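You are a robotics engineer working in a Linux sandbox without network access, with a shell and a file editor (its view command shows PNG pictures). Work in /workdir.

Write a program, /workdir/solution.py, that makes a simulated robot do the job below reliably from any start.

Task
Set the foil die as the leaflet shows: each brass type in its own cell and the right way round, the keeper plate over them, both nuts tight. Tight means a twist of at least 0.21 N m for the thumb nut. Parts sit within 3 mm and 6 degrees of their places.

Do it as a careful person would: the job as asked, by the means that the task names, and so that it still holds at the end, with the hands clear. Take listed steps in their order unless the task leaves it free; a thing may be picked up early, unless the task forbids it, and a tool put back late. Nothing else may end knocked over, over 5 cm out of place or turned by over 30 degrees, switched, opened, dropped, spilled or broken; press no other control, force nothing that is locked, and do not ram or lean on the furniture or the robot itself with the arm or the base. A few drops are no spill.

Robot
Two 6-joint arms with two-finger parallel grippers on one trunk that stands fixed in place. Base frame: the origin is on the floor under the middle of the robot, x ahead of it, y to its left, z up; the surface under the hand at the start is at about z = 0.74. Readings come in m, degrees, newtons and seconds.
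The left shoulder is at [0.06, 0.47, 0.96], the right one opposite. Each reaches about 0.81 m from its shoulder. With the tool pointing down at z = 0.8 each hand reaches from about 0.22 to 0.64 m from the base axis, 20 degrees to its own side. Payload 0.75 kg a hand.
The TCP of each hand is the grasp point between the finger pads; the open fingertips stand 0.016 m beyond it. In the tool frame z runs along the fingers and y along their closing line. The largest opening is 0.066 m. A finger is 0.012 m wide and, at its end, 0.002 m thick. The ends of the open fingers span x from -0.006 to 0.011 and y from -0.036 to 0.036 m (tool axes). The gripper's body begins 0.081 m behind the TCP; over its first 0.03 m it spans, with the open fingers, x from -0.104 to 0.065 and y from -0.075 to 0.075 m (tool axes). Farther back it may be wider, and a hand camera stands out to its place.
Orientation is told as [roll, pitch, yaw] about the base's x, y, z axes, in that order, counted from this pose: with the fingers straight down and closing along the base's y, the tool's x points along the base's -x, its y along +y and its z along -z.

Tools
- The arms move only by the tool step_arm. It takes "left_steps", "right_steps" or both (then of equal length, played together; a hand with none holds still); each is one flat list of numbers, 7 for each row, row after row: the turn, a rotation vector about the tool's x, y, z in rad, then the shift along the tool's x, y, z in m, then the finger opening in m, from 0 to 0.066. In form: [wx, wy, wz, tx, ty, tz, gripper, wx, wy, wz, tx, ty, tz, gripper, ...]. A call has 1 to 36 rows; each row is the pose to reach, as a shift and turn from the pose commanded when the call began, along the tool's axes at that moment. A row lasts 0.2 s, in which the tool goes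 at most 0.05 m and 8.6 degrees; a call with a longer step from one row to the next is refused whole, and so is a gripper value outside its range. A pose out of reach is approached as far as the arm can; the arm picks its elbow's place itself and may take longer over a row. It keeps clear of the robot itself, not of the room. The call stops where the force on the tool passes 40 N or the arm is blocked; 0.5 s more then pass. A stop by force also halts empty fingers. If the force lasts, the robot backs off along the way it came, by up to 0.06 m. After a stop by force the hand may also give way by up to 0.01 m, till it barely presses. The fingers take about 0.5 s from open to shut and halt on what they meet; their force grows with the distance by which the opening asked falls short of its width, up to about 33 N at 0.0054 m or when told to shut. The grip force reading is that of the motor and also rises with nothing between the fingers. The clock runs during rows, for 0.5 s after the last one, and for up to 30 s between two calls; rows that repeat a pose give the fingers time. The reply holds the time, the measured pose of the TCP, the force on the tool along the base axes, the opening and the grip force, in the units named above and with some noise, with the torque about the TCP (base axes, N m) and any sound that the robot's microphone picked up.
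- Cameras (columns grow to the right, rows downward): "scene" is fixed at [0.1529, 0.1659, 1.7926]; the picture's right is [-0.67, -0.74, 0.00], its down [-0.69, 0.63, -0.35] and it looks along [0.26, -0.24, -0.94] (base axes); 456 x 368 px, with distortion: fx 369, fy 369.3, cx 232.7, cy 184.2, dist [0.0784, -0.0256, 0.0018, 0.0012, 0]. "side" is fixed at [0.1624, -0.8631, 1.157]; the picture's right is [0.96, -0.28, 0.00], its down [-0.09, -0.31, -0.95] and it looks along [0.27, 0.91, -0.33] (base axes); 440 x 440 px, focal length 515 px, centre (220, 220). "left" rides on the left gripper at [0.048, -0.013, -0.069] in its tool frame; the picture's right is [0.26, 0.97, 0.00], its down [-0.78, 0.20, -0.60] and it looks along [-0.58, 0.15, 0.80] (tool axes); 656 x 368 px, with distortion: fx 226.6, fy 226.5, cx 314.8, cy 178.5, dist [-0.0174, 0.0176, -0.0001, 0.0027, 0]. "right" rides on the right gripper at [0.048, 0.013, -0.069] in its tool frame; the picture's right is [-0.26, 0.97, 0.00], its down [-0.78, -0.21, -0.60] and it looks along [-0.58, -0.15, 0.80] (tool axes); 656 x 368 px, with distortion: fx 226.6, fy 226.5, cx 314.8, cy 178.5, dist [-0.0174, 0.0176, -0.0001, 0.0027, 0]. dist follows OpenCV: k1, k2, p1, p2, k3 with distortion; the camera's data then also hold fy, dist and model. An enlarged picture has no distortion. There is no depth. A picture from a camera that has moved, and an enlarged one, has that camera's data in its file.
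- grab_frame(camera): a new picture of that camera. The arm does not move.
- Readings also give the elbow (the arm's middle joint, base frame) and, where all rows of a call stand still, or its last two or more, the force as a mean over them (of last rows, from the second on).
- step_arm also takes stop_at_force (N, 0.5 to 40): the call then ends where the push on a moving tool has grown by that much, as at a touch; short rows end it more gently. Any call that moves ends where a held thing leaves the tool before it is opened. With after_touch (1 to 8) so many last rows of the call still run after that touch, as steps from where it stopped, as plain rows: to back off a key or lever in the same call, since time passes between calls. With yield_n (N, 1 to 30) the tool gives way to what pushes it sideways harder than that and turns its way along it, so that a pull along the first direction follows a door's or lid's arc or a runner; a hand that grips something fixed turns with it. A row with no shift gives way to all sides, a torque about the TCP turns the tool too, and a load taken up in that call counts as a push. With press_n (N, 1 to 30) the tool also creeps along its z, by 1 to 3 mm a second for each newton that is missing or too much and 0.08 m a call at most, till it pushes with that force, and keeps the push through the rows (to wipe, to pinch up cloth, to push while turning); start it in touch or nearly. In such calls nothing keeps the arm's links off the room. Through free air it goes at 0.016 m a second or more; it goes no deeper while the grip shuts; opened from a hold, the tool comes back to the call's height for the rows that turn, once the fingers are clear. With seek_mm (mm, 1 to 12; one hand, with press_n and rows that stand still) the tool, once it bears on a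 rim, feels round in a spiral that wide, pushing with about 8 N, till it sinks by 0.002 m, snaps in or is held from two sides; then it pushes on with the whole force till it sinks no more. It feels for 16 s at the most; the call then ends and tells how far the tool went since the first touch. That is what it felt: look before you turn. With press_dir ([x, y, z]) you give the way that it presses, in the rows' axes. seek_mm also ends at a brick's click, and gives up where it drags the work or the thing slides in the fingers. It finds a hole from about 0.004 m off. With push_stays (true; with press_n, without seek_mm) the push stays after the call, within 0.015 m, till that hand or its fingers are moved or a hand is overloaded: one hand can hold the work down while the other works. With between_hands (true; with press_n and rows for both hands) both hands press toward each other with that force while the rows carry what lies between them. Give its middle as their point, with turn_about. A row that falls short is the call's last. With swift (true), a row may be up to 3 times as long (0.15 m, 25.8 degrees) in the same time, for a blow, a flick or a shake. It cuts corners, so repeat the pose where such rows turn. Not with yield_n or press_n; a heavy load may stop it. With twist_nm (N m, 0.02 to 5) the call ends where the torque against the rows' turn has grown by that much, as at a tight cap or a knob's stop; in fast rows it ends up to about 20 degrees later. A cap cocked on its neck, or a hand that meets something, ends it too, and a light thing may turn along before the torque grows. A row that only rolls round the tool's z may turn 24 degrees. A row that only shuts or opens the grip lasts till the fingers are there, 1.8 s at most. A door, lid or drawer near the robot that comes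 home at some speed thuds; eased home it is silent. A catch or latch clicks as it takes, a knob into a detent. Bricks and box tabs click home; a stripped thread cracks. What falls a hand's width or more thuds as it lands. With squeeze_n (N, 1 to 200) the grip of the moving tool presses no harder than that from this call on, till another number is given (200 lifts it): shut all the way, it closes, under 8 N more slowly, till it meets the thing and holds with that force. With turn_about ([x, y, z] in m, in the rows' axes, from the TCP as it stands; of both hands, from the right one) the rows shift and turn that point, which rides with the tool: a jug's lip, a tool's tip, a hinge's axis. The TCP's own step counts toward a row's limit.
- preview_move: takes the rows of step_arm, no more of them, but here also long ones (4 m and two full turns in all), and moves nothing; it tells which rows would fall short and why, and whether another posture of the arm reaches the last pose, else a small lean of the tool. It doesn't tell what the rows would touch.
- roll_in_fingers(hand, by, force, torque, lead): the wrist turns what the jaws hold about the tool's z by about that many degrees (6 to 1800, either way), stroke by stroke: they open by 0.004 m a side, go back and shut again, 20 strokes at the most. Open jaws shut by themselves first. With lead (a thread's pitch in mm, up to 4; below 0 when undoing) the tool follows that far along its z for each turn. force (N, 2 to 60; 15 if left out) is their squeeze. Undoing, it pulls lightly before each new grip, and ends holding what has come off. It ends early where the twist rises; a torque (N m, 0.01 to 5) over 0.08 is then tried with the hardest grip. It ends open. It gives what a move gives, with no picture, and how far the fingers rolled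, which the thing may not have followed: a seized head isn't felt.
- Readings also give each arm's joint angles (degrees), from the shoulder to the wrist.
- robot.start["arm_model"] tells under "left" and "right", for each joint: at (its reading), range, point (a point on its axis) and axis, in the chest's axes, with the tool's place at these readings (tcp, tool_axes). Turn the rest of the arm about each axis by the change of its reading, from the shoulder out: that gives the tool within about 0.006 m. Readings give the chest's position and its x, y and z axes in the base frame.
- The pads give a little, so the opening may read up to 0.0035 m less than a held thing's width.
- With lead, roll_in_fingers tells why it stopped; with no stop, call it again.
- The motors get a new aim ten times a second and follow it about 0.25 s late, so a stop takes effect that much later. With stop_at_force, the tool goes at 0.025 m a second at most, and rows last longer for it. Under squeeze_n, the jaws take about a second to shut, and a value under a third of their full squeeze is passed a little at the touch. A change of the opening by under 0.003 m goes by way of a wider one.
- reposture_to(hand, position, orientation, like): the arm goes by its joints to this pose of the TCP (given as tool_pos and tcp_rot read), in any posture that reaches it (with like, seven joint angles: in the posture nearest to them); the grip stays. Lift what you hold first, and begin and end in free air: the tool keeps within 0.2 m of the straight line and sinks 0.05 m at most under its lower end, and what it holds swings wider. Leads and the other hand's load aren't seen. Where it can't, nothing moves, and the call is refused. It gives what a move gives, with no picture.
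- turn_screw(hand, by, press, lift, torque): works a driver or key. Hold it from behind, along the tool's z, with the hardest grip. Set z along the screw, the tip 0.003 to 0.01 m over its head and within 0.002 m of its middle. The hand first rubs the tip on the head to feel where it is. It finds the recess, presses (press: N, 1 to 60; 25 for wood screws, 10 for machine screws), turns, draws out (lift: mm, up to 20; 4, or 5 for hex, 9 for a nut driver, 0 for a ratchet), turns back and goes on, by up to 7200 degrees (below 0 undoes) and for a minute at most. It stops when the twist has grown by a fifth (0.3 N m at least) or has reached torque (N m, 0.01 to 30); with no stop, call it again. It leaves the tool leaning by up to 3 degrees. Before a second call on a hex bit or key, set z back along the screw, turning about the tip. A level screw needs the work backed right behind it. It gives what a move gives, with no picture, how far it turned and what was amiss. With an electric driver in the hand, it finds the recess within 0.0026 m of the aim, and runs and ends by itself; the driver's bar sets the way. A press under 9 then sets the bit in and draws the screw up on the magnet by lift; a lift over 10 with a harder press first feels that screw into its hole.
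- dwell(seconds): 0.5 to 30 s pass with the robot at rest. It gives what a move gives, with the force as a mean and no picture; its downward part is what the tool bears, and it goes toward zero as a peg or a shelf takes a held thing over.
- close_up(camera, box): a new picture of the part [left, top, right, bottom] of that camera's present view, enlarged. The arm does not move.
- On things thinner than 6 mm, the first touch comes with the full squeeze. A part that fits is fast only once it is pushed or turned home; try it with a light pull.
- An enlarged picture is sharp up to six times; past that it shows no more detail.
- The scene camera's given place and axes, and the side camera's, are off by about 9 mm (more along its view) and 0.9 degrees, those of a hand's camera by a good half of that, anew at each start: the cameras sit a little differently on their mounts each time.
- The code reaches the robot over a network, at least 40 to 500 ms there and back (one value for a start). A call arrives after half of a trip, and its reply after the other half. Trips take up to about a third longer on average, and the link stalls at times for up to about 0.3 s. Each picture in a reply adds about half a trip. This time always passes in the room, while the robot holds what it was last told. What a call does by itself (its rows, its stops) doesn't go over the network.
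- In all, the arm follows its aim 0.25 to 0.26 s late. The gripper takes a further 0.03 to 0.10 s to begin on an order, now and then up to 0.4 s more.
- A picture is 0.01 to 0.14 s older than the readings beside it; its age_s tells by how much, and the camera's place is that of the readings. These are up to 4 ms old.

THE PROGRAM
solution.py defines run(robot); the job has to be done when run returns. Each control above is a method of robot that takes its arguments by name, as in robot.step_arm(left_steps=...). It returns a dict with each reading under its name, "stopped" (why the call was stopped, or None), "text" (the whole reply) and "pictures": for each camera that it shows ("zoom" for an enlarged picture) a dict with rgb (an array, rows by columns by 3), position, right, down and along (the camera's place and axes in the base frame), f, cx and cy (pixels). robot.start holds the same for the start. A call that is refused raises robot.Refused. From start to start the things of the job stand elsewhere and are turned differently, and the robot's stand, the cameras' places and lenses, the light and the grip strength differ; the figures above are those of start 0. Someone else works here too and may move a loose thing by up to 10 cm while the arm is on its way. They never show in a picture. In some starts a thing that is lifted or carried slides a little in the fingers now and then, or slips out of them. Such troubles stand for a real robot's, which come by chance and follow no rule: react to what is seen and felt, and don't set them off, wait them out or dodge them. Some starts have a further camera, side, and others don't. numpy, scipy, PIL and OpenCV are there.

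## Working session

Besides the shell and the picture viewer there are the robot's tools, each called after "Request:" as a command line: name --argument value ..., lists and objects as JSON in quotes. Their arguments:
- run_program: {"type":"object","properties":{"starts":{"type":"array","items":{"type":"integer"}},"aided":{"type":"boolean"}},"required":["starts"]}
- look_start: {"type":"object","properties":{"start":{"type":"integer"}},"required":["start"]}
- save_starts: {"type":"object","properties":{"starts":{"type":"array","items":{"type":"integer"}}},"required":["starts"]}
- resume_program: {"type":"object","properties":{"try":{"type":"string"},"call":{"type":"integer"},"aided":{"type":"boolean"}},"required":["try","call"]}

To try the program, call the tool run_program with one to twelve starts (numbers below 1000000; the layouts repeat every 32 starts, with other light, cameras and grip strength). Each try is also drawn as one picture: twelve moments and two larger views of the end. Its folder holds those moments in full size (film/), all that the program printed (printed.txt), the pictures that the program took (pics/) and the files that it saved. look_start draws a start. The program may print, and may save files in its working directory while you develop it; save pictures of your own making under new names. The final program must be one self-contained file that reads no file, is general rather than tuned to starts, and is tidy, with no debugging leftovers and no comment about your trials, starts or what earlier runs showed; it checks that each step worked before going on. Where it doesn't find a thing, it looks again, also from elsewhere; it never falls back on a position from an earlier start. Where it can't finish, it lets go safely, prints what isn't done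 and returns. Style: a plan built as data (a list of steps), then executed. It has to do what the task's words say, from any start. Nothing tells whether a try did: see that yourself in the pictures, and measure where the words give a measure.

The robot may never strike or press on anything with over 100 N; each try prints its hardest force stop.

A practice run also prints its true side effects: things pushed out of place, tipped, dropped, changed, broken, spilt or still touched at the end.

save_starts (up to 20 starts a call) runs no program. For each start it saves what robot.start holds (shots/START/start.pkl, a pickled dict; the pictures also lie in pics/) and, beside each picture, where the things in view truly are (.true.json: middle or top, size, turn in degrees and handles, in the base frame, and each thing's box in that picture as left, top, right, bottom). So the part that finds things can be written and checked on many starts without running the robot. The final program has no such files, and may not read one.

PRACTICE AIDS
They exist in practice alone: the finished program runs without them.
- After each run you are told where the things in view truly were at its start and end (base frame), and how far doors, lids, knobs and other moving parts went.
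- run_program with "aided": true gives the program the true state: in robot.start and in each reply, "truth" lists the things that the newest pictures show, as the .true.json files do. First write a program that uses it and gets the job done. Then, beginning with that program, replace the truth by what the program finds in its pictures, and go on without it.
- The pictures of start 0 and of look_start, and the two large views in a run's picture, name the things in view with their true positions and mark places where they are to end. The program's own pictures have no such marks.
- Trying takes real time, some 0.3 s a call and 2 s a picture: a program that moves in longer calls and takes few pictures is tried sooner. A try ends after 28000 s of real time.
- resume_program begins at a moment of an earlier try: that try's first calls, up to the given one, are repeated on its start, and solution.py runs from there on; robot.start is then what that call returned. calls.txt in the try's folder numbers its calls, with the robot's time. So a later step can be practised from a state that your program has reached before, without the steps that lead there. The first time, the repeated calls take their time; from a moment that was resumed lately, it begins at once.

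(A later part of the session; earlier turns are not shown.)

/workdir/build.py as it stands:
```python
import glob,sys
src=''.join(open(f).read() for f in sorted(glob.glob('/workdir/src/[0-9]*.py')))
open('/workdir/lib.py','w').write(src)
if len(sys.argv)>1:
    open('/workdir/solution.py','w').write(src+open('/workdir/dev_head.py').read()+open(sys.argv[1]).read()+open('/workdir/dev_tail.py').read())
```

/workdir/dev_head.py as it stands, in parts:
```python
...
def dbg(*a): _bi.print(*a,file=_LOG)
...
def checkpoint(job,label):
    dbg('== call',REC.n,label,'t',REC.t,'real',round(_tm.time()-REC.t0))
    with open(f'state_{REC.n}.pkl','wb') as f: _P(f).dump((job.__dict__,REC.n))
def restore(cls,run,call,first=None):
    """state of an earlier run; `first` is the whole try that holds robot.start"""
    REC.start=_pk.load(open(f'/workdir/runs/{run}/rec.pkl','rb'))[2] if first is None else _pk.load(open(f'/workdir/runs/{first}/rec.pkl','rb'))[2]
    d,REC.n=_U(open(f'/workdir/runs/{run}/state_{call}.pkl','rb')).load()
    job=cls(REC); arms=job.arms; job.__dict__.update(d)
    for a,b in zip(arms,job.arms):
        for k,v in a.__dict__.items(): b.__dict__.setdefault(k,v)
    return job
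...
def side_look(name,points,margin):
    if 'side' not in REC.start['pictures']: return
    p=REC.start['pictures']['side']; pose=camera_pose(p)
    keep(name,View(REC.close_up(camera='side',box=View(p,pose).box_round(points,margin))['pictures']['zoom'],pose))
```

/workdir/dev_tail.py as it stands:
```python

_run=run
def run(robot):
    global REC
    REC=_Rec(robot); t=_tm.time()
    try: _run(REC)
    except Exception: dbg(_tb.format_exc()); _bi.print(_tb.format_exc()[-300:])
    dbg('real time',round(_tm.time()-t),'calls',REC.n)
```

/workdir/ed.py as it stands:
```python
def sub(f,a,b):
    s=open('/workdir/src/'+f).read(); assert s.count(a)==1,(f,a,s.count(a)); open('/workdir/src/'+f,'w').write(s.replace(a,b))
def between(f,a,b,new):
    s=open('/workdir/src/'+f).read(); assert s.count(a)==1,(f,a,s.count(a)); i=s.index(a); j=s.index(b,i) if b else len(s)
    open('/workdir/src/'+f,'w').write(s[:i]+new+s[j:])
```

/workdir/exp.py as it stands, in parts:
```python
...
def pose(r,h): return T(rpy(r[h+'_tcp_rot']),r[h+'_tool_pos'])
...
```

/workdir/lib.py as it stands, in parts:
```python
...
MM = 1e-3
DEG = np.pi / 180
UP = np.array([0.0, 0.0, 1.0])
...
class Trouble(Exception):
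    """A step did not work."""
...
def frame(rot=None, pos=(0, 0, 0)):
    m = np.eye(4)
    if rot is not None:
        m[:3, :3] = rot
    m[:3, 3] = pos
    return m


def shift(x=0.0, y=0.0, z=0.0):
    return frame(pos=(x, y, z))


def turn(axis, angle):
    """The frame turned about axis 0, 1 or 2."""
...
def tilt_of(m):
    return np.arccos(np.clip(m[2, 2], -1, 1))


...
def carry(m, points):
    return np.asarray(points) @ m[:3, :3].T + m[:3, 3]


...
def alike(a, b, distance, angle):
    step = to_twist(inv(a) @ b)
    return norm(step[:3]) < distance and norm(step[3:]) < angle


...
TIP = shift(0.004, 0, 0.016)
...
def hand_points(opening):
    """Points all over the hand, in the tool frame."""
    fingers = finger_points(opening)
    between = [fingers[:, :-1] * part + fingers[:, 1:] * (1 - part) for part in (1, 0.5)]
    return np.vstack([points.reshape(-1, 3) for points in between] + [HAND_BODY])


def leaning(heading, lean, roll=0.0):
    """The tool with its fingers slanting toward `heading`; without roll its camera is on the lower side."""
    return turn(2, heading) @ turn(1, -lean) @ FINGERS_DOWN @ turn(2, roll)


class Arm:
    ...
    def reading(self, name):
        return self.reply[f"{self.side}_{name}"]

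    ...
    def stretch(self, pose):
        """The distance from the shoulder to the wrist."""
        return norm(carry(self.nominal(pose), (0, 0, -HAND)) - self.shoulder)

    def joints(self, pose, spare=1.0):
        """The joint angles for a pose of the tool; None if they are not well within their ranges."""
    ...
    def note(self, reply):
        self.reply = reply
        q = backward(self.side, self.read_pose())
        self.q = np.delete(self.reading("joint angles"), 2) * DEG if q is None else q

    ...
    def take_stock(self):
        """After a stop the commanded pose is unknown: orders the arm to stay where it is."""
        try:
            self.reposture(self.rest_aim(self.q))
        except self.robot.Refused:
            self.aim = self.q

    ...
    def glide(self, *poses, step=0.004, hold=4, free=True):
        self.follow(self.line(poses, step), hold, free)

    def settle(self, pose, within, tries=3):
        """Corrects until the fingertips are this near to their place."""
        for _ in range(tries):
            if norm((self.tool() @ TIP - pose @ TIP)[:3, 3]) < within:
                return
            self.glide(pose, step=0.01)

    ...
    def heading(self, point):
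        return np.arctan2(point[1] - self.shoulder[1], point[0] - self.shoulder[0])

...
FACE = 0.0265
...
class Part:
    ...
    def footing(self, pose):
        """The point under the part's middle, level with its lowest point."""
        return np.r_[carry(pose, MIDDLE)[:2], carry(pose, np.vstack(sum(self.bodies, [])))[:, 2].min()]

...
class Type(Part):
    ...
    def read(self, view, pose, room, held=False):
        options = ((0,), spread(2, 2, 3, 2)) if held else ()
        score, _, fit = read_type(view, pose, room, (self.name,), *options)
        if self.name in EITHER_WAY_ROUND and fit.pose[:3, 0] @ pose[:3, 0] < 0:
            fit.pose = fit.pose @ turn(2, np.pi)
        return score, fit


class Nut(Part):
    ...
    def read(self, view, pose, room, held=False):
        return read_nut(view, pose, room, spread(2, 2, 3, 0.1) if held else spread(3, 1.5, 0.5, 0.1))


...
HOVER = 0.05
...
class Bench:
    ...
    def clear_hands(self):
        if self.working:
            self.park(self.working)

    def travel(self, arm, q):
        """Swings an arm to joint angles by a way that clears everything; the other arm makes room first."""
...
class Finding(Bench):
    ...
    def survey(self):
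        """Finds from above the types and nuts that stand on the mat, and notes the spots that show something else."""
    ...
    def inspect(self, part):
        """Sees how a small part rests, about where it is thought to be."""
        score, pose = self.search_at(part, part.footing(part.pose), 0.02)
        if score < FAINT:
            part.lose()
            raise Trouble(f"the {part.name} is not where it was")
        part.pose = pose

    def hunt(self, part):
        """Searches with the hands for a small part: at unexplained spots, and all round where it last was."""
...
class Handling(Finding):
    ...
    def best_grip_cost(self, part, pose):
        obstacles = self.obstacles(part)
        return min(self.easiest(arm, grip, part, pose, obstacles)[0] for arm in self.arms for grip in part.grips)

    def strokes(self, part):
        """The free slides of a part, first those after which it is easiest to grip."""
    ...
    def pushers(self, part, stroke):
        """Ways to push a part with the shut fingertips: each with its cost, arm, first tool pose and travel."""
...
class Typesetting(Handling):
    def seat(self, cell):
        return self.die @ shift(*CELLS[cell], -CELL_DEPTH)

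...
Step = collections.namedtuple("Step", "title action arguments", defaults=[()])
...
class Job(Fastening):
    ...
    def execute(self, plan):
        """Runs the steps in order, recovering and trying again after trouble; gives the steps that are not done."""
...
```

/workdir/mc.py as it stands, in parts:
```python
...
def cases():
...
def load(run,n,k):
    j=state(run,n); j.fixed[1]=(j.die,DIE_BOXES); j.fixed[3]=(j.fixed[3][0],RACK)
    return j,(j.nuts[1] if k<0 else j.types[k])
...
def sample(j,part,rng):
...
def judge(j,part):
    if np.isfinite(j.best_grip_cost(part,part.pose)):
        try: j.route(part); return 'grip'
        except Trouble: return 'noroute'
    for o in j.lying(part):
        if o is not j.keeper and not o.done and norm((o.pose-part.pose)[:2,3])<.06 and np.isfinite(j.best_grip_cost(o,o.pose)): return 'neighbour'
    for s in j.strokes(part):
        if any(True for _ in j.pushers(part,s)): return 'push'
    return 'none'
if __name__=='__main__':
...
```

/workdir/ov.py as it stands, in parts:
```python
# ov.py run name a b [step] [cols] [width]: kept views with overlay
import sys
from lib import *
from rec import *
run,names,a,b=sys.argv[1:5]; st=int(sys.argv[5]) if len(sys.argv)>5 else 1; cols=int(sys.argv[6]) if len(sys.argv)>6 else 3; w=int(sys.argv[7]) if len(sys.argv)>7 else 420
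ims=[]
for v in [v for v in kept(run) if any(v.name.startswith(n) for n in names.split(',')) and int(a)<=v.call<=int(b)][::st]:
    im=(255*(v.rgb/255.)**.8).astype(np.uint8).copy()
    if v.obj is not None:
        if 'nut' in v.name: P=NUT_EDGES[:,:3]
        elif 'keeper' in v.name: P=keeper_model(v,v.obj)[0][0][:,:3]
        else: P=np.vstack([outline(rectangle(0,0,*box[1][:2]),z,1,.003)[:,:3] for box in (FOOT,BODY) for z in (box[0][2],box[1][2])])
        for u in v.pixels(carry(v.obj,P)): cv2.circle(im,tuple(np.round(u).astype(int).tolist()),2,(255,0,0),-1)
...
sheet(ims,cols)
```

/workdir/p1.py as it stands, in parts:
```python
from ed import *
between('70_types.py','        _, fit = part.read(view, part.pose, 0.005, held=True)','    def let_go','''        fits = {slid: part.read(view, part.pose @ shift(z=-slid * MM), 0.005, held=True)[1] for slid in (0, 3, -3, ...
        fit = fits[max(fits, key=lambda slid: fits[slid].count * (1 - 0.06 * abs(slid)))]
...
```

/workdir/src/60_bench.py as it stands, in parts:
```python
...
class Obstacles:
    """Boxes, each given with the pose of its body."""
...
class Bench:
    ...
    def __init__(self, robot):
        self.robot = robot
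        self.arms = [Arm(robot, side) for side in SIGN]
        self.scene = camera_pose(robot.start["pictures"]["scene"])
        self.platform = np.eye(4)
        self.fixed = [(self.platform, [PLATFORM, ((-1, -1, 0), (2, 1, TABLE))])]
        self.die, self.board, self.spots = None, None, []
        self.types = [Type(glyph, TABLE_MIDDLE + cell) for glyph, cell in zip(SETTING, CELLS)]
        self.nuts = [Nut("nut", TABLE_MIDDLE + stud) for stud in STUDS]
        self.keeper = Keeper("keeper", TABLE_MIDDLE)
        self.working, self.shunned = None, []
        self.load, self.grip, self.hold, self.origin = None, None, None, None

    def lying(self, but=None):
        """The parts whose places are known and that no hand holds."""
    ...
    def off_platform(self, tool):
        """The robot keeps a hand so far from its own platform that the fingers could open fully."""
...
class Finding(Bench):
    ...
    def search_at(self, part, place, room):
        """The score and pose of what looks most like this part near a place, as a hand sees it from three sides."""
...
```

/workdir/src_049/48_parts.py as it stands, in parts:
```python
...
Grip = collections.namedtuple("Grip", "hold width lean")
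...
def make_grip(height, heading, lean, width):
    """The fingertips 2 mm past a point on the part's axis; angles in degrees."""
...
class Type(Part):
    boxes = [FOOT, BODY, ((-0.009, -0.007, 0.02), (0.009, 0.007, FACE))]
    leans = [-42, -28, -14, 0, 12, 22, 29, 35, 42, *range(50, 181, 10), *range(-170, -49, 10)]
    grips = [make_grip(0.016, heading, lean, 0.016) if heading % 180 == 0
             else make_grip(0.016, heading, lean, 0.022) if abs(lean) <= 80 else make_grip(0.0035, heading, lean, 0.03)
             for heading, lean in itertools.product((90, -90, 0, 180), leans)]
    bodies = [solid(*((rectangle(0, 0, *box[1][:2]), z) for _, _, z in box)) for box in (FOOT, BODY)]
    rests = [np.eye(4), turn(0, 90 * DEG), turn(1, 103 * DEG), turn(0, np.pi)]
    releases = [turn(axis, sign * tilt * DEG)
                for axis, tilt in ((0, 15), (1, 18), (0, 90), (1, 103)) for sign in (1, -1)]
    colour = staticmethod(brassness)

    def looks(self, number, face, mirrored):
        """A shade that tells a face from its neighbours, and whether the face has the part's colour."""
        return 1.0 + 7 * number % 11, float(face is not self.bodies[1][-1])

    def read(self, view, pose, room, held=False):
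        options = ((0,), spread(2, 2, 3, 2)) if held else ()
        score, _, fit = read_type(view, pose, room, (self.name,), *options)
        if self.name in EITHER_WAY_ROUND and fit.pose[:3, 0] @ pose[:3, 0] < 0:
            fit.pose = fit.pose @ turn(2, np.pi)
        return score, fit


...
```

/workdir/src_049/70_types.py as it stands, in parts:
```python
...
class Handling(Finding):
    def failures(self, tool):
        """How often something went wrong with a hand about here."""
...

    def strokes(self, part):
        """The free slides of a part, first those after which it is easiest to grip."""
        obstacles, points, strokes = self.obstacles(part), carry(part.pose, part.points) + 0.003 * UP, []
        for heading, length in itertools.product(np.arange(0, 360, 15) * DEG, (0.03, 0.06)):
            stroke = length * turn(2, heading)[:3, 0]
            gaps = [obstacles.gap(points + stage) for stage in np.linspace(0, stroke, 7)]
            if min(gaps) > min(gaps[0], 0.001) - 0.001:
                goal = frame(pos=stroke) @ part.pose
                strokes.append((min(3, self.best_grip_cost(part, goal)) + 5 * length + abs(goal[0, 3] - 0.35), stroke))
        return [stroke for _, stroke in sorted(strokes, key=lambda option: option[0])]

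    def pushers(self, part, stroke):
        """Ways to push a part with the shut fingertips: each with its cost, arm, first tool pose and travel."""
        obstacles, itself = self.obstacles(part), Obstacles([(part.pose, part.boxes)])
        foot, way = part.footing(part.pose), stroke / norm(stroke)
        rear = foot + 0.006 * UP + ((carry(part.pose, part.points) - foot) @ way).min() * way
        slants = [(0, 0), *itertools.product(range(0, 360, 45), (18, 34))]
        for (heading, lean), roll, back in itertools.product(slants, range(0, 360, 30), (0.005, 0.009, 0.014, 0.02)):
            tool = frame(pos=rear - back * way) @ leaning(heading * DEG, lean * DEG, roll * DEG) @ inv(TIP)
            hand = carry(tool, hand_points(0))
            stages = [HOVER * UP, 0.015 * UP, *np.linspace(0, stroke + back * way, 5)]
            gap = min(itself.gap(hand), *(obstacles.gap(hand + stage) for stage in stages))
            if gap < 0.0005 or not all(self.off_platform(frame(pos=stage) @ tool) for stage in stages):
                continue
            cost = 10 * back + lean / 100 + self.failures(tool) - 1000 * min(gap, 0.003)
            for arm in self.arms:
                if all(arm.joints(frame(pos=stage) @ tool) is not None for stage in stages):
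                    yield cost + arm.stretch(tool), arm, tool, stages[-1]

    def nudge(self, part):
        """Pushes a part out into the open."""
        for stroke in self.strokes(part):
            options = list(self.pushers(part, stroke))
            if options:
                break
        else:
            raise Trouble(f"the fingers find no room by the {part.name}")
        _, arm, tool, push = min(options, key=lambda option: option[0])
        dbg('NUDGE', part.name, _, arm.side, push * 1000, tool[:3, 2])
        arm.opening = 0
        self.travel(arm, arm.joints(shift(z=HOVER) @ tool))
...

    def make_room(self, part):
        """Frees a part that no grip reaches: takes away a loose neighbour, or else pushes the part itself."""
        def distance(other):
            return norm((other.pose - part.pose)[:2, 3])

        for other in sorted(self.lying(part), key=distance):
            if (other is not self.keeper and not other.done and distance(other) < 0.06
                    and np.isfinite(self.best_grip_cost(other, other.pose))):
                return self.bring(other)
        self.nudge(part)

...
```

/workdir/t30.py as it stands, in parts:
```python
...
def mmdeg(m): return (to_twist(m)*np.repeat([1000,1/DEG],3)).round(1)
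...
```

```bash
cd /workdir && cat > e23.py <<'E'
def prepared(robot):
    job=restore(Job,'050_start135',75)
    for arm in job.arms: arm.note(robot.start); arm.take_stock()
    for k in (0,1,4,5,6,7): job.types[k].pose,job.types[k].done=job.seat(k),True
    job.working=None
    return job
def run(robot):
    job=prepared(robot)
    job.survey(); part=job.types[2]; part.near=np.array([.475,-.33])
    dbg('spots',np.array(job.spots)*1000)
    job.hunt(part); dbg('found',part.pose[:3,3]*1000,tilt_of(part.pose)/DEG)
    checkpoint(job,'found')
    t=_tm.time(); dbg('grip cost',job.best_grip_cost(part,part.pose))
    for s in job.strokes(part)[:6]:
        o=list(job.pushers(part,s)); dbg('stroke',s*1000,len(o),min([x[0] for x in o],default=None))
    dbg('planning',_tm.time()-t)
    arm=job.arms[1]
    top=part.footing(part.pose); top[2]=carry(part.pose,part.points)[:,2].max()
    tool=frame(pos=top)@leaning(arm.heading(top),5*DEG)@inv(TIP)
    arm.opening=0
    job.travel(arm,arm.joints(shift(z=HOVER)@tool))
    arm.glide(shift(z=.01)@tool); arm.settle(shift(z=.01)@tool,.001)
    dbg('above',arm.reading('contact_force'))
    low=shift(z=-.003)@tool
    arm.glide(low,step=.002,free=False); dbg('pressed',arm.reading('contact_force'),mmdeg(inv(tool)@arm.tool()))
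    side_look('drag',top,.05)
    arm.glide(shift(y=-.035)@low,step=.003,free=False); dbg('dragged',arm.reading('contact_force'),(arm.tool()@TIP-tool@TIP)[:3,3]*1000)
    side_look('drag',top,.05)
    arm.glide(shift(y=-.035,z=HOVER)@low,step=.006,hold=2)
    job.inspect(part); dbg('now',part.pose[:3,3]*1000,tilt_of(part.pose)/DEG)
    job.clear_hands()
E
python3 build.py e23.py
```

```text
(no output)
```

Request:
resume_program --try "049_start135" --call 323 --aided true

```text
start 135: the program ran to its end; ended at 994 s after 46 calls; force stops 0; side effects: none; picture: runs/051_start135/film.png
truly, at the start (base frame, m): letter b type middle [0.551, -0.323, 0.754], turned 99.0 degrees; letter r type middle [0.492, 0.108, 0.754], turned -111.0 degrees; letter i type middle [0.688, 0.252, 0.754], turned -173.0 degrees; letter m type middle [0.316, -0.348, 0.754], turned 40.0 degrees; letter c type middle [0.391, 0.092, 0.754], turned -52.0 degrees; letter a type middle [0.473, -0.38, 0.754], turned -82.0 degrees; letter s type middle [0.575, 0.294, 0.754], turned 74.0 degrees; letter k type middle [0.441, -0.339, 0.754], turned -73.0 degrees; diamond type middle [0.349, 0.204, 0.754], turned -90.0 degrees; letter n type middle [0.617, -0.3, 0.754], turned -135.0 degrees; letter o type middle [0.559, 0.174, 0.754], turned -62.0 degrees; figure eight type middle [0.616, -0.371, 0.754], turned -63.0 degrees; diamond type middle [0.581, 0.101, 0.754], turned -139.0 degrees; keeper plate middle [0.642, -0.09, 0.761], turned -89.0 degrees; thumb nut middle [0.694, 0.136, 0.75], turned -119.0 degrees; thumb nut middle [0.668, -0.336, 0.75], turned -34.0 degrees
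truly, at the end (base frame, m): letter b type middle [0.505, -0.171, 0.764], turned -90.0 degrees; letter r type middle [0.506, -0.15, 0.764], turned -90.0 degrees; letter i type middle [0.506, -0.13, 0.764], turned 90.0 degrees; letter m type middle [0.506, -0.11, 0.764], turned -90.0 degrees; letter c type middle [0.391, 0.092, 0.754], turned -52.0 degrees; letter a type middle [0.479, -0.273, 0.748], turned -175.0 degrees; letter s type middle [0.506, -0.05, 0.764], turned -90.0 degrees; letter k type middle [0.506, -0.031, 0.764], turned -90.0 degrees; diamond type middle [0.349, 0.204, 0.754], turned -90.0 degrees; letter n type middle [0.617, -0.3, 0.754], turned -135.0 degrees; letter o type middle [0.559, 0.174, 0.754], turned -62.0 degrees; figure eight type middle [0.616, -0.371, 0.754], turned -63.0 degrees; diamond type middle [0.581, 0.101, 0.754], turned -139.0 degrees; keeper plate middle [0.642, -0.09, 0.761], turned -89.0 degrees; thumb nut middle [0.694, 0.136, 0.75], turned -119.0 degrees; thumb nut middle [0.668, -0.336, 0.75], turned -34.0 degrees
```

```bash
cd /workdir && grep -v '^  #\|^spot ' runs/051_start135/log.txt | cut -c1-200 | tail -40; python3 ov.py 051_start135 "" 90 200 1 3 420
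```

```text
spots [[ 388. -608.]
 [ 420. -498.]
 [ 404. -550.]
 [ 454. -614.]
 [ 454. -582.]
 [ 484. -606.]
 [ 432. -558.]
 [ 640. -268.]
 [ 692.   74.]
 [ 494. -280.]
 [ 180.   74.]
 [ 180.    4.]
 [ 482. -576.]
 [ 180. -404.]
 [ 180. -462.]
 [ 180. -360.]
 [ 180. -520.]
 [ 180.  -96.]
 [ 180. -150.]
 [ 180. -176.]
 [ 346.  -56.]
 [ 390.   -2.]
 [ 686. -122.]]
search A [ 494. -280.  750.] score 158 tilt 90 [ 492.67 -281.43  740.  ]
found [ 504.65 -280.81  748.  ] 90.0
== call 102 found t 906.8 real 53
grip cost inf
stroke [-21.21 -21.21   0.  ] 2 0.3156951081481394
stroke [-15.   -25.98   0.  ] 0 None
stroke [ -7.76 -28.98   0.  ] 0 None
stroke [ -0. -30.   0.] 0 None
stroke [  7.76 -28.98   0.  ] 0 None
stroke [ 15.   -25.98   0.  ] 0 None
planning 25.631441354751587
above [-1.3, -0.8, -0.2]
pressed [1.2, 0.3, 9.3] [ 0.2 -1.2  1.1  0.1 -0.2 -0. ]
dragged [8.6, 5.0, -4.1] [ -0.11 -34.38  -4.43]
search A [ 492.67 -281.43  740.  ] score 154 tilt 90 [ 492.6  -291.53  740.  ]
now [ 504.58 -290.9   748.  ] 90.0
real time 168 calls 121
```

View /workdir/v/a.png

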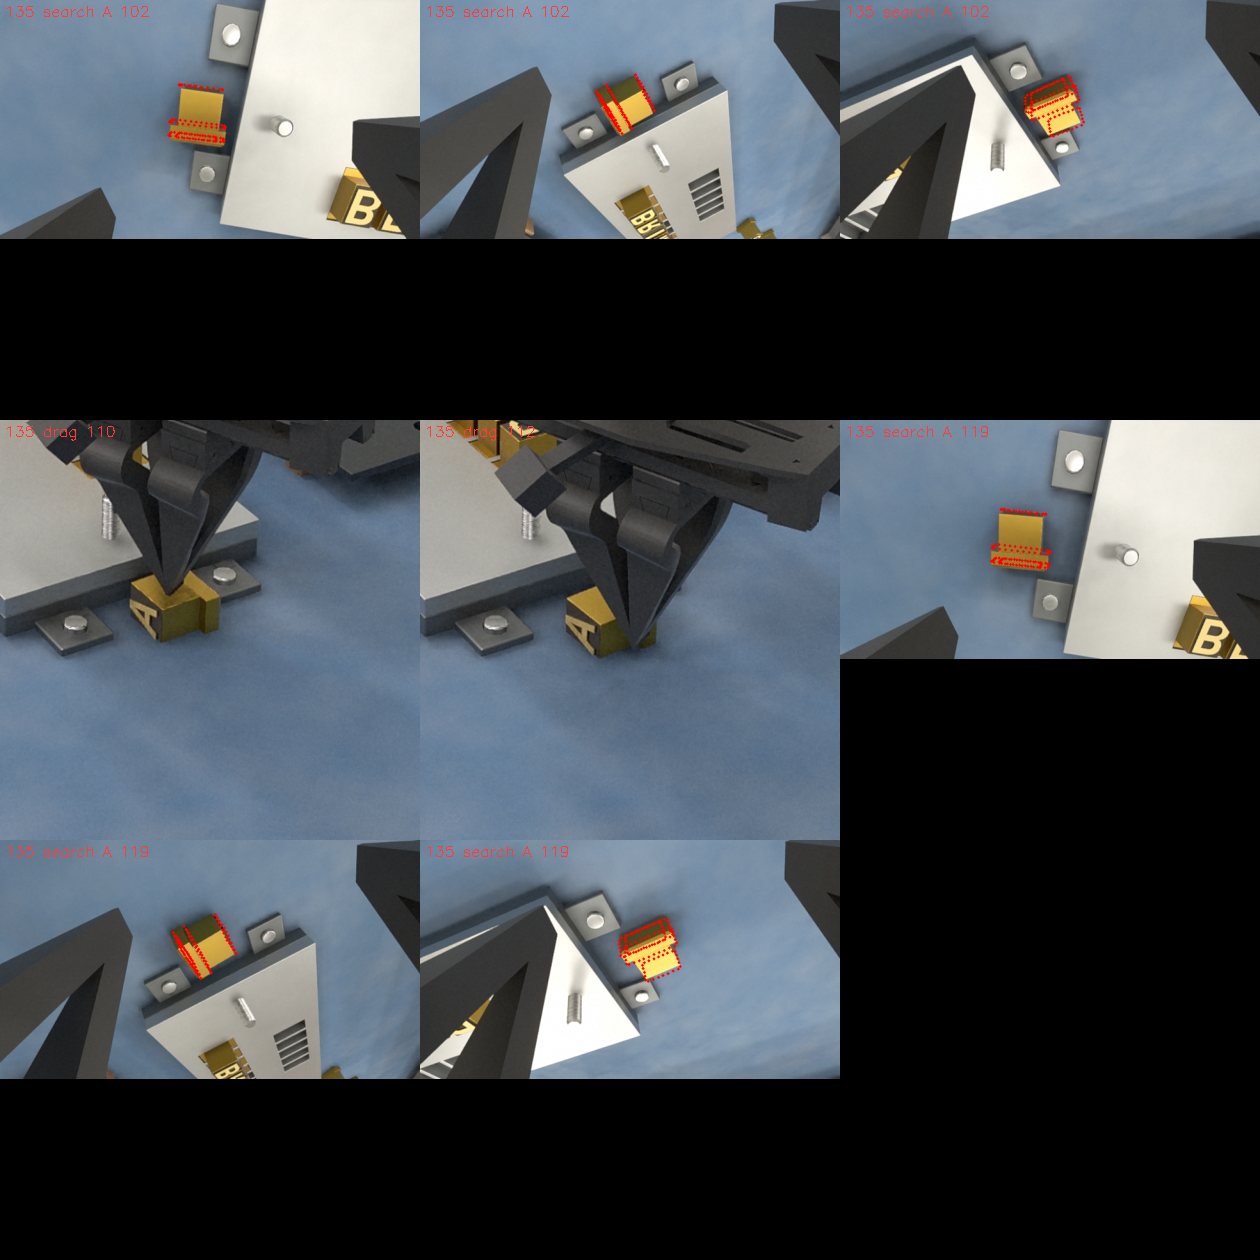

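```bash
cd /workdir && python3 - <<'E'
from ed import *
between('70_types.py','    def strokes(self, part):','    def make_room(self, part):','''    def strokes(self, part):
        """The free slides of a part, first those after which it is easiest to grip and that are yet untried."""
        obstacles, points, strokes = self.obstacles(part), carry(part.pose, part.points) + 0.003 * UP, []
        tried = [way for place, way in self.nudges if norm(place - part.pose[:3, 3]) < 0.006]
        for heading, length in itertools.product(np.arange(0, 360, 15) * DEG, (0.03, 0.06)):
            stroke = length * turn(2, heading)[:3, 0]
            gaps = [obstacles.gap(points + stage) for stage in np.linspace(0, stroke, 7)]
            if min(gaps) > min(gaps[0], 0.001) - 0.001:
                goal = frame(pos=stroke) @ part.pose
                cost = min(3, self.best_grip_cost(part, goal)) + 5 * length + abs(goal[0, 3] - 0.35)
                strokes.append((cost + sum(way @ stroke > 0.9 * length for way in tried), stroke))
        return [stroke for _, stroke in sorted(strokes, key=lambda option: option[0])]

    def pushers(self, part, stroke, on_top):
        """Ways to slide a part with the shut fingertips, set behind it or pressed on its top.

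        Each comes with its cost, arm, first tool pose and travel.
        """
        obstacles, itself = self.obstacles(part), Obstacles([(part.pose, part.boxes)])
        foot, way = part.footing(part.pose), stroke / norm(stroke)
        rear = foot + 0.006 * UP + ((carry(part.pose, part.points) - foot) @ way).min() * way
        top = next(point for point in foot + np.outer(np.arange(40, 0, -1) * MM, UP) if itself.gap(point[None]) < -0.002)
        starts = [(top, 0)] if on_top else [(rear - back * way, back) for back in (0.005, 0.009, 0.014, 0.02)]
        slants = [(0, 0), *itertools.product(range(0, 360, 45), (18, 34, 45))]
        for (start, back), (heading, lean), roll in itertools.product(starts, slants, range(0, 360, 30)):
            tool = frame(pos=start) @ leaning(heading * DEG, lean * DEG, roll * DEG) @ inv(TIP)
            stages = [*np.linspace(0, stroke + back * way, 5), 0.015 * UP, HOVER * UP]
            arms = [arm for arm in self.arms if all(arm.joints(frame(pos=stage) @ tool) is not None for stage in stages)]
            hand = carry(tool, hand_points(0))
            if not arms or obstacles.gap(hand) < 0.0005:
                continue
            gap = min(np.inf if on_top else itself.gap(hand), *(obstacles.gap(hand + stage) for stage in stages))
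            if gap >= 0.0005 and all(self.off_platform(frame(pos=stage) @ tool) for stage in stages):
                cost = 10 * back + lean / 100 + self.failures(tool) - 1000 * min(gap, 0.003)
                yield from ((cost + arm.stretch(tool), arm, tool, stages[4]) for arm in arms)

    def nudge(self, part):
        """Slides a part out into the open."""
        strokes = self.strokes(part)
        for first, on_top in itertools.product(range(0, len(strokes), 8), (False, True)):
            lists = (list(self.pushers(part, stroke, on_top)) for stroke in strokes[first:first + 8])
            options = next(filter(None, lists), None)
            if options:
                break
        else:
            raise Trouble(f"the fingers find no room by the {part.name}")
        _, arm, tool, push = min(options, key=lambda option: option[0])
        dbg('NUDGE', part.name, _, arm.side, push * 1000, tool[:3, 2], 'top' if on_top else 'behind')
        self.nudges.append((part.pose[:3, 3], push / norm(push)))
        arm.opening = 0
        self.travel(arm, arm.joints(shift(z=HOVER) @ tool))
        arm.glide(shift(z=0.02) @ tool, tool, free=not on_top)
        if not alike(arm.tool() @ TIP, tool @ TIP, 0.008, np.pi):
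            raise Trouble(f"the fingers do not get down beside the {part.name}")
        arm.glide(frame(pos=push) @ tool, step=0.003, free=False)
        arm.glide(frame(pos=0.9 * push) @ tool, frame(pos=0.9 * push + HOVER * UP) @ tool, step=0.006, hold=2)
        part.pose = frame(pos=0.6 * push) @ part.pose
        self.inspect(part)

''')
sub('60_bench.py','self.working, self.shunned = None, []','self.working, self.shunned, self.nudges = None, [], []')
E
grep -n "def inspect(" -A10 src/60_bench.py
```

```text
284:    def inspect(self, part):
285-        """Sees how a small part rests, about where it is thought to be."""
286-        score, pose = self.search_at(part, part.footing(part.pose), 0.02)
287-        if score < FAINT:
288-            part.lose()
289-            raise Trouble(f"the {part.name} is not where it was")
290-        part.pose = pose
291-
292-    def hunt(self, part):
293-        """Searches with the hands for a small part: at unexplained spots, and all round where it last was."""
294-        steps = np.arange(-4, 5) * 0.06
```

```bash
cd /workdir && python3 - <<'E'
from ed import *
sub('60_bench.py','''    def inspect(self, part):
        """Sees how a small part rests, about where it is thought to be."""
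        score, pose = self.search_at(part, part.footing(part.pose), 0.02)''','''    def inspect(self, part, room=0.02):
        """Sees how a small part rests, about where it is thought to be."""
        score, pose = self.search_at(part, part.footing(part.pose), room)''')
sub('70_types.py','''        part.pose = frame(pos=0.6 * push) @ part.pose
        self.inspect(part)''','''        part.pose = frame(pos=0.6 * push) @ part.pose
        self.inspect(part, 0.033)''')
s=open('mc.py').read()
a=s.index("    if np.isfinite(j.best_grip_cost(part,part.pose)):"); b=s.index("    for o in j.lying(part):")
s=s[:a]+"    if np.isfinite(j.best_grip_cost(part,part.pose)): return 'grip'\n"+s[b:]
s=s.replace("""    for s in j.strokes(part):
        if any(True for _ in j.pushers(part,s)): return 'push'
    return 'none'""","""    S=j.strokes(part)
    for first,top in itertools.product(range(0,len(S),8),(False,True)):
        for s in S[first:first+8]:
            if any(True for _ in j.pushers(part,s,top)): return ('drag' if top else 'push')+('' if np.isfinite(j.best_grip_cost(part,frame(pos=s)@part.pose)) else '-nogain')
    return 'none' if S else 'none-nostroke'""")
open('mc.py','w').write(s)
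E
python3 build.py; export OMP_NUM_THREADS=1 OPENBLAS_NUM_THREADS=1; (timeout 540 python3 mc.py 1 400 /tmp/mc1.pkl > /tmp/mc1.txt 2>&1 &) ; timeout 540 python3 mc.py 2 400 /tmp/mc2.pkl > /tmp/mc2.txt 2>&1; cat /tmp/mc1.txt /tmp/mc2.txt | awk '{print $4,$(NF-1)}' | sort | uniq -c; grep -h 'none\|nogain\|Error\|drag' /tmp/mc?.txt | head -60
```

```text
      2 die drag
    126 die grip
     18 die push
     10 keeper drag
      2 keeper drag-nogain
    184 keeper grip
      1 keeper neighbour
     14 keeper none
     51 keeper push
     11 keeper push-nogain
     15 mat drag
      4 mat drag-nogain
    225 mat grip
     11 mat neighbour
     13 mat none
     54 mat push
     12 mat push-nogain
('048_start127', 239, 2) keeper 3 [171.81  51.46] drag 2.2
('048_start126', 489, -1) mat 1 [ 159.71 -160.82] push-nogain 0.7
('048_start128', 291, 2) mat 1 [ 94.21 -58.16] push-nogain 0.3
('048_start128', 552, -1) mat 1 [ -84.04 -119.24] drag 10.1
('048_start125', 430, -1) mat 0 [175.24 142.36] none 4.0
('048_start125', 430, -1) mat 2 [128.83  83.77] drag 1.4
('048_start133', 189, 2) keeper 3 [163.05  55.35] drag 1.2
('048_start122', 424, 11) die 3 [  4.77 -57.98] drag 6.9
('048_start128', 552, -1) mat 2 [   2.08 -155.77] drag 11.6
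('048_start127', 490, -1) mat 0 [191.57  84.66] none 1.8
('048_start122', 530, -1) mat 1 [192.95 -52.85] push-nogain 0.3
('048_start124', 476, -1) mat 2 [127.56  82.28] drag 2.3
('048_start133', 189, 2) keeper 0 [179.64  47.77] drag 1.2
('048_start124', 187, 2) keeper 0 [188.74  16.93] none 4.0
('048_start126', 283, 11) keeper 1 [ 194.26 -106.61] drag 1.2
('048_start126', 187, 2) mat 1 [ 72.55 -32.41] push-nogain 0.3
('048_start126', 489, -1) mat 0 [194.82 -45.62] none 3.1
('048_start129', 358, 11) keeper 1 [184.49  61.8 ] none 5.9
('048_start126', 489, -1) mat 0 [142.63 -27.15] drag 1.8
('048_start133', 286, 11) keeper 3 [173.18  54.7 ] drag 1.0
('048_start128', 409, 11) keeper 3 [209.66  81.8 ] none 5.1
('048_start132', 546, -1) mat 0 [188.35  74.96] none 2.1
('048_start124', 333, 11) keeper 2 [186.95 -94.46] push-nogain 1.0
('048_start133', 286, 11) mat 3 [ 87.11 -62.75] push-nogain 0.2
('048_start125', 430, -1) mat 2 [172.81 139.75] none 3.9
('048_start128', 291, 2) mat 2 [74.17 85.39] push-nogain 0.3
('048_start133', 442, -1) mat 1 [206.2  -30.32] none 3.8
('048_start122', 229, 2) keeper 0 [189.55  67.53] none 5.7
('048_start129', 250, 2) keeper 0 [167.4   23.07] push-nogain 0.4
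('048_start132', 546, -1) mat 1 [ 90.86 -51.66] drag 4.2
('048_start124', 187, 2) keeper 2 [198.77  36.1 ] none 5.0
('048_start129', 358, 11) keeper 3 [176.88 -59.22] push-nogain 0.8
('048_start132', 207, 2) keeper 3 [204.7   12.56] none 5.1
('048_start122', 424, 11) mat 3 [132.01 162.79] push-nogain 2.2
('048_start133', 442, -1) mat 1 [ 88.52 -31.42] drag 3.0
('048_start132', 546, -1) mat 0 [178.71  66.79] none 2.8
('048_start123', 456, -1) mat 2 [  0.93 154.37] drag 6.6
('048_start126', 187, 2) keeper 3 [136.46  55.53] push-nogain 1.1
('048_start125', 322, 11) keeper 1 [181.12 107.77] none 5.4
('048_start124', 476, -1) mat 1 [174.5  147.95] drag-nogain 1.5
('048_start122', 530, -1) mat 1 [182.3   45.62] drag-nogain 1.1
('048_start125', 430, -1) mat 0 [76.26 62.46] drag 4.1
('048_start127', 357, 11) keeper 0 [193.98  57.8 ] none 5.1
('048_start122', 530, -1) mat 1 [119.26  48.29] push-nogain 1.6
('048_start129', 496, -1) mat 2 [183.32  35.74] none 3.3
('048_start127', 490, -1) mat 2 [191.95 143.61] none 3.4
('048_start124', 333, 11) mat 1 [ 89.83 -36.12] push-nogain 0.2
('048_start132', 546, -1) mat 2 [75.04  8.14] drag 5.0
('048_start133', 442, -1) mat 1 [197.36 104.43] drag 1.4
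('048_start124', 476, -1) mat 2 [75.02 58.23] drag 3.9
('048_start125', 235, 2) mat 3 [89.21 61.79] push-nogain 0.2
('048_start128', 291, 2) keeper 3 [201.36  93.78] none 5.7
('048_start123', 456, -1) mat 1 [188.96 124.13] none 3.1
('048_start126', 283, 11) keeper 1 [203.54  45.79] push-nogain 0.8
('048_start133', 189, 2) mat 3 [80.35 31.91] push-nogain 0.9
('048_start129', 496, -1) mat 1 [195.34 -80.57] drag-nogain 1.9
('048_start133', 286, 11) keeper 0 [121.42 -26.06] drag 2.6
('048_start127', 357, 11) keeper 3 [140.08  63.67] drag 2.0
('048_start126', 187, 2) keeper 2 [ 151.09 -104.65] push-nogain 0.9
('048_start128', 552, -1) keeper 1 [-11.13 -37.57] drag-nogain 1.1
```

```bash
cd /workdir && grep -n "\.lean" src/*.py; python3 - <<'E'
from ed import *
sub('48_parts.py','''             for heading, lean in itertools.product((90, -90, 0, 180), leans)]
''','''             for heading, lean in itertools.product((90, -90, 0, 180), leans)]
    grips += [Grip(shift(z=FACE / 2) @ turn(0, 90 * DEG) @ make_grip(0, 0, lean, FACE).hold, FACE, 90 * DEG)
              for lean in range(0, 360, 15)]
''')
between('70_types.py','    def strokes(self, part):','    def pushers(self','''    def strokes(self, part):
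        """The free slides of a part, first the untried ones that lead toward where it is easiest to grip."""
        obstacles, points, strokes = self.obstacles(part), carry(part.pose, part.points) + 0.003 * UP, []
        tried = [way for place, way in self.nudges if norm(place - part.pose[:3, 3]) < 0.006]
        need = min(obstacles.gap(points), 0.001) - 0.001
        for way in (turn(2, heading * DEG)[:3, 0] for heading in range(0, 360, 15)):
            costs = []
            for length in np.arange(1, 7) * 0.03:
                if min(obstacles.gap(points + (length - short) * way) for short in (0.02, 0.01, 0)) <= need:
                    break
                goal = frame(pos=length * way) @ part.pose
                costs.append(min(3, self.best_grip_cost(part, goal)) + 5 * length + abs(goal[0, 3] - 0.35)
                             + sum(other @ way > 0.9 for other in tried))
            strokes += [(min(costs[k:]) + 0.01 * k, (k + 1) * 0.03 * way) for k in range(min(2, len(costs)))]
        return [stroke for _, stroke in sorted(strokes, key=lambda option: option[0])]

''')
sub('70_types.py','''            strokes += [(min(costs[k:]) + 0.01 * k, (k + 1) * 0.03 * way) for k in range(min(2, len(costs)))]''',
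'''            strokes += [(min(costs[k:]) + 0.01 * (np.argmin(costs) > k), (k + 1) * 0.03 * way)
                        for k in range(min(2, len(costs)))]''')
E
python3 build.py
cat > mc2.py <<'E'
"""multi-step: ideal nudges until a grip exists"""
from mc import *
def steps(j,part):
    log=[]
    for n in range(7):
        if np.isfinite(j.best_grip_cost(part,part.pose)): return log+['grip']
        for o in j.lying(part):
            if o is not j.keeper and not o.done and norm((o.pose-part.pose)[:2,3])<.06 and np.isfinite(j.best_grip_cost(o,o.pose)):
                o.pose=None; log.append('nb'); break
        else:
            S=j.strokes(part); hit=None
            for first,top in itertools.product(range(0,len(S),8),(False,True)):
                hit=next((s for s in S[first:first+8] if any(True for _ in j.pushers(part,s,top))),None)
                if hit is not None: break
            if hit is None: return log+['NONE']
            j.nudges.append((part.pose[:3,3],hit/norm(hit)))
            part.pose=frame(pos=hit*(.4 if top else 1))@part.pose; log.append(('d' if top else 'p')+'%d/%d'%(np.arctan2(hit[1],hit[0])/DEG,norm(hit)*1000))
    return log+['LONG']
if __name__=='__main__':
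    rng=np.random.default_rng(int(sys.argv[1])); C=cases()
    for i in range(int(sys.argv[2])):
        c=C[rng.integers(len(C))]; j,part=load(*c)
        while True:
            part.pose,where,r=sample(j,part,rng); at=(inv(j.die)@part.pose)[:2,3]*1000
            if at[0]<150: break
        t=time.time(); out=steps(j,part)
        print(c,where,r,at.round(),round(time.time()-t,1),','.join(out[:-1]) or '-',len(out)-1,out[-1],flush=True)
E
export OMP_NUM_THREADS=1 OPENBLAS_NUM_THREADS=1; (timeout 500 python3 mc2.py 1 400 > /tmp/mc1.txt 2>&1 &) ; timeout 500 python3 mc2.py 2 400 > /tmp/mc2.txt 2>&1; cat /tmp/mc1.txt /tmp/mc2.txt | awk '{print $4,$(NF-1),$NF}' | sort | uniq -c; grep -h 'NONE\|LONG\|Error\| [3-9] grip' /tmp/mc?.txt | head -50
```

```text
src/70_types.py:252:            dbg('MOVE', part.name, arm.side, 'lean', round(grip.lean / DEG), grip.width, part.pose[:3, 3], round(tilt_of(part.pose) / DEG), None if stop is None else (stop[:2, 3], round(yaw_of(stop) / DEG), round(tilt_of(stop) / DEG)))
src/70_types.py:281:        if not 0 <= grip.lean < 36 * DEG or (abs(side) if SETTING[cell] in EITHER_WAY_ROUND else side * sign) < 0.5:
src/70_types.py:286:        return self.grip_cost(arm, grip, pose, obstacles) + crowded * (max(0, grip.lean / DEG - 12) / 8) ** 2
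src/80_keeper.py:90:            dbg('KEEPER', arm.side, 'lean', round(grip.lean / DEG), self.keeper_cost(arm, grip))
    200 die 0 grip
      5 die 1 grip
      1 die 2 grip
    199 keeper 0 grip
     22 keeper 1 grip
      5 keeper 2 grip
    301 mat 0 grip
     52 mat 1 grip
     11 mat 2 grip
      2 mat 3 grip
      1 mat 4 grip
      1 mat 5 grip
('048_start122', 530, -1) mat 1 [112.  38.] 1.5 p-105/30,p-105/30,p-105/60 3 grip
('048_start133', 189, 2) mat 3 [80. 32.] 6.0 p-90/30,d-75/60,p-90/30,p-59/30 4 grip
('048_start125', 235, 2) mat 3 [ 95. -71.] 1.6 p105/30,p-90/30,p-75/60 3 grip
('048_start133', 286, 11) mat 1 [63. 23.] 9.7 d-75/60,p-90/30,d-75/30,d-75/30,p-75/30 5 grip
```

```bash
cd /workdir && cat > e24.py <<'E'
def run(robot):
    job=restore(Job,'050_start135',75)
    for arm in job.arms: arm.note(robot.start); arm.take_stock()
    for k in (0,1,4,5,6,7): job.types[k].pose,job.types[k].done=job.seat(k),True
    job.working=None
    job.survey(); job.types[2].near=np.array([.475,-.33])
    print('left',[s.title for s in job.execute([Step('set the A',job.set_type,(2,)),Step('clear',job.clear_hands)])])
E
python3 build.py e24.py
```

```text
(no output)
```

Request:
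resume_program --try "049_start135" --call 323 --aided true

```text
start 135: the program ran to its end; ended at 1168 s after 109 calls; force stops 0; side effects: none; picture: runs/052_start135/film.png
truly, at the start (base frame, m): letter b type middle [0.551, -0.323, 0.754], turned 99.0 degrees; letter r type middle [0.492, 0.108, 0.754], turned -111.0 degrees; letter i type middle [0.688, 0.252, 0.754], turned -173.0 degrees; letter m type middle [0.316, -0.348, 0.754], turned 40.0 degrees; letter c type middle [0.391, 0.092, 0.754], turned -52.0 degrees; letter a type middle [0.473, -0.38, 0.754], turned -82.0 degrees; letter s type middle [0.575, 0.294, 0.754], turned 74.0 degrees; letter k type middle [0.441, -0.339, 0.754], turned -73.0 degrees; diamond type middle [0.349, 0.204, 0.754], turned -90.0 degrees; letter n type middle [0.617, -0.3, 0.754], turned -135.0 degrees; letter o type middle [0.559, 0.174, 0.754], turned -62.0 degrees; figure eight type middle [0.616, -0.371, 0.754], turned -63.0 degrees; diamond type middle [0.581, 0.101, 0.754], turned -139.0 degrees; keeper plate middle [0.642, -0.09, 0.761], turned -89.0 degrees; thumb nut middle [0.694, 0.136, 0.75], turned -119.0 degrees; thumb nut middle [0.668, -0.336, 0.75], turned -34.0 degrees
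truly, at the end (base frame, m): letter b type middle [0.505, -0.171, 0.764], turned -90.0 degrees; letter c type middle [0.391, 0.092, 0.754], turned -52.0 degrees; letter a type middle [0.506, -0.071, 0.764], turned -90.0 degrees; letter s type middle [0.506, -0.05, 0.764], turned -90.0 degrees; letter k type middle [0.506, -0.031, 0.764], turned -90.0 degrees; diamond type middle [0.349, 0.204, 0.754], turned -90.0 degrees; letter n type middle [0.617, -0.3, 0.754], turned -135.0 degrees; letter o type middle [0.559, 0.174, 0.754], turned -62.0 degrees; figure eight type middle [0.616, -0.371, 0.754], turned -63.0 degrees; diamond type middle [0.581, 0.101, 0.754], turned -139.0 degrees; keeper plate middle [0.642, -0.09, 0.761], turned -89.0 degrees; thumb nut middle [0.694, 0.136, 0.75], turned -119.0 degrees; thumb nut middle [0.668, -0.336, 0.75], turned -34.0 degrees; plate rest middle [0.642, -0.09, 0.747], turned -89.0 degrees
set the A: the fingers do not get down beside the A
left []
```

```bash
cd /workdir && grep -v '^  #\|^spot \|^ \[' runs/052_start135/log.txt | cut -c1-200 | tail -50
```

```text
== call 96 ('set the A', 0) t 882.9 real 24
search A [ 494. -280.  750.] score 157 tilt 90 [ 492.67 -281.43  740.  ]
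NUDGE A 0.3156951081481394 right [-24.75 -24.75   0.  ] [-0.4   0.4  -0.83] behind
TROUBLE set the A the fingers do not get down beside the A
== call 105 ('set the A', 1) t 932.5 real 68
search A [ 494. -278.  750.] score 135 tilt 90 [ 493.83 -280.87  740.  ]
NUDGE A -2.5398110868882364 right [ -7.76 -28.98   0.  ] [ 0.  0. -1.] top
search A [ 489.17 -298.26  740.  ] score 160 tilt 90 [ 492.04 -289.65  740.  ]
MOVE A right lean -60 0.022 [ 0.5  -0.29  0.75] 90 (array([ 0.32, -0.18]), -20, 15)
reshape A 112.38 [0.6 0.  1.2 0.  3.  0. ]
at grip [ 0.7  0.2 -0.1  0.  -0.1  0.1]
gripped 0.0212 33.2
put [-0.3  2.7  3.1  0.1  0.3 -0. ]
search A [ 320.28 -178.22  740.  ] score 109 tilt 0 [ 321.71 -175.43  743.5 ]
  read A 0.97
MOVE A right lean 12 0.022 [ 0.32 -0.17  0.74] 0 None
refind A 0.98 [ 0.1  0.3 -1.4  0.4 -0.4  0.3]
at grip [ 0.4  0.8 -0.6  0.1 -0.2 -0.2]
gripped 0.0212 32.5
hold A 0 107 0.7 [ 0.9  0.4 -0.1  0.2  0.1 -0.1] 0.0212
die 99 0.82 [ 0.3 -0.1  0.7  0.  -0.  -0. ]
entry [-0.8  0.3 11.2  6.8 -3.7 -0.2]
down  [ 1.6  1.6  7.   7.1 -4.2 -0.4] [-2.9, -2.8, 5.1]
slide [-0.2  0.4  5.7  7.2 -4.5 -0.2] [14.4, 11.5, -5.2]
home  [-0.4  0.1 -0.7  0.   0.1  0.1] [-12.7, -10.9, 4.2]
seated A 0.99 89 0.49 [-0.5 -0.8  0.2 -0.8  0.2  0.2]
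== call 183 ('clear', 0) t 1161.0 real 314
real time 319 calls 184
```

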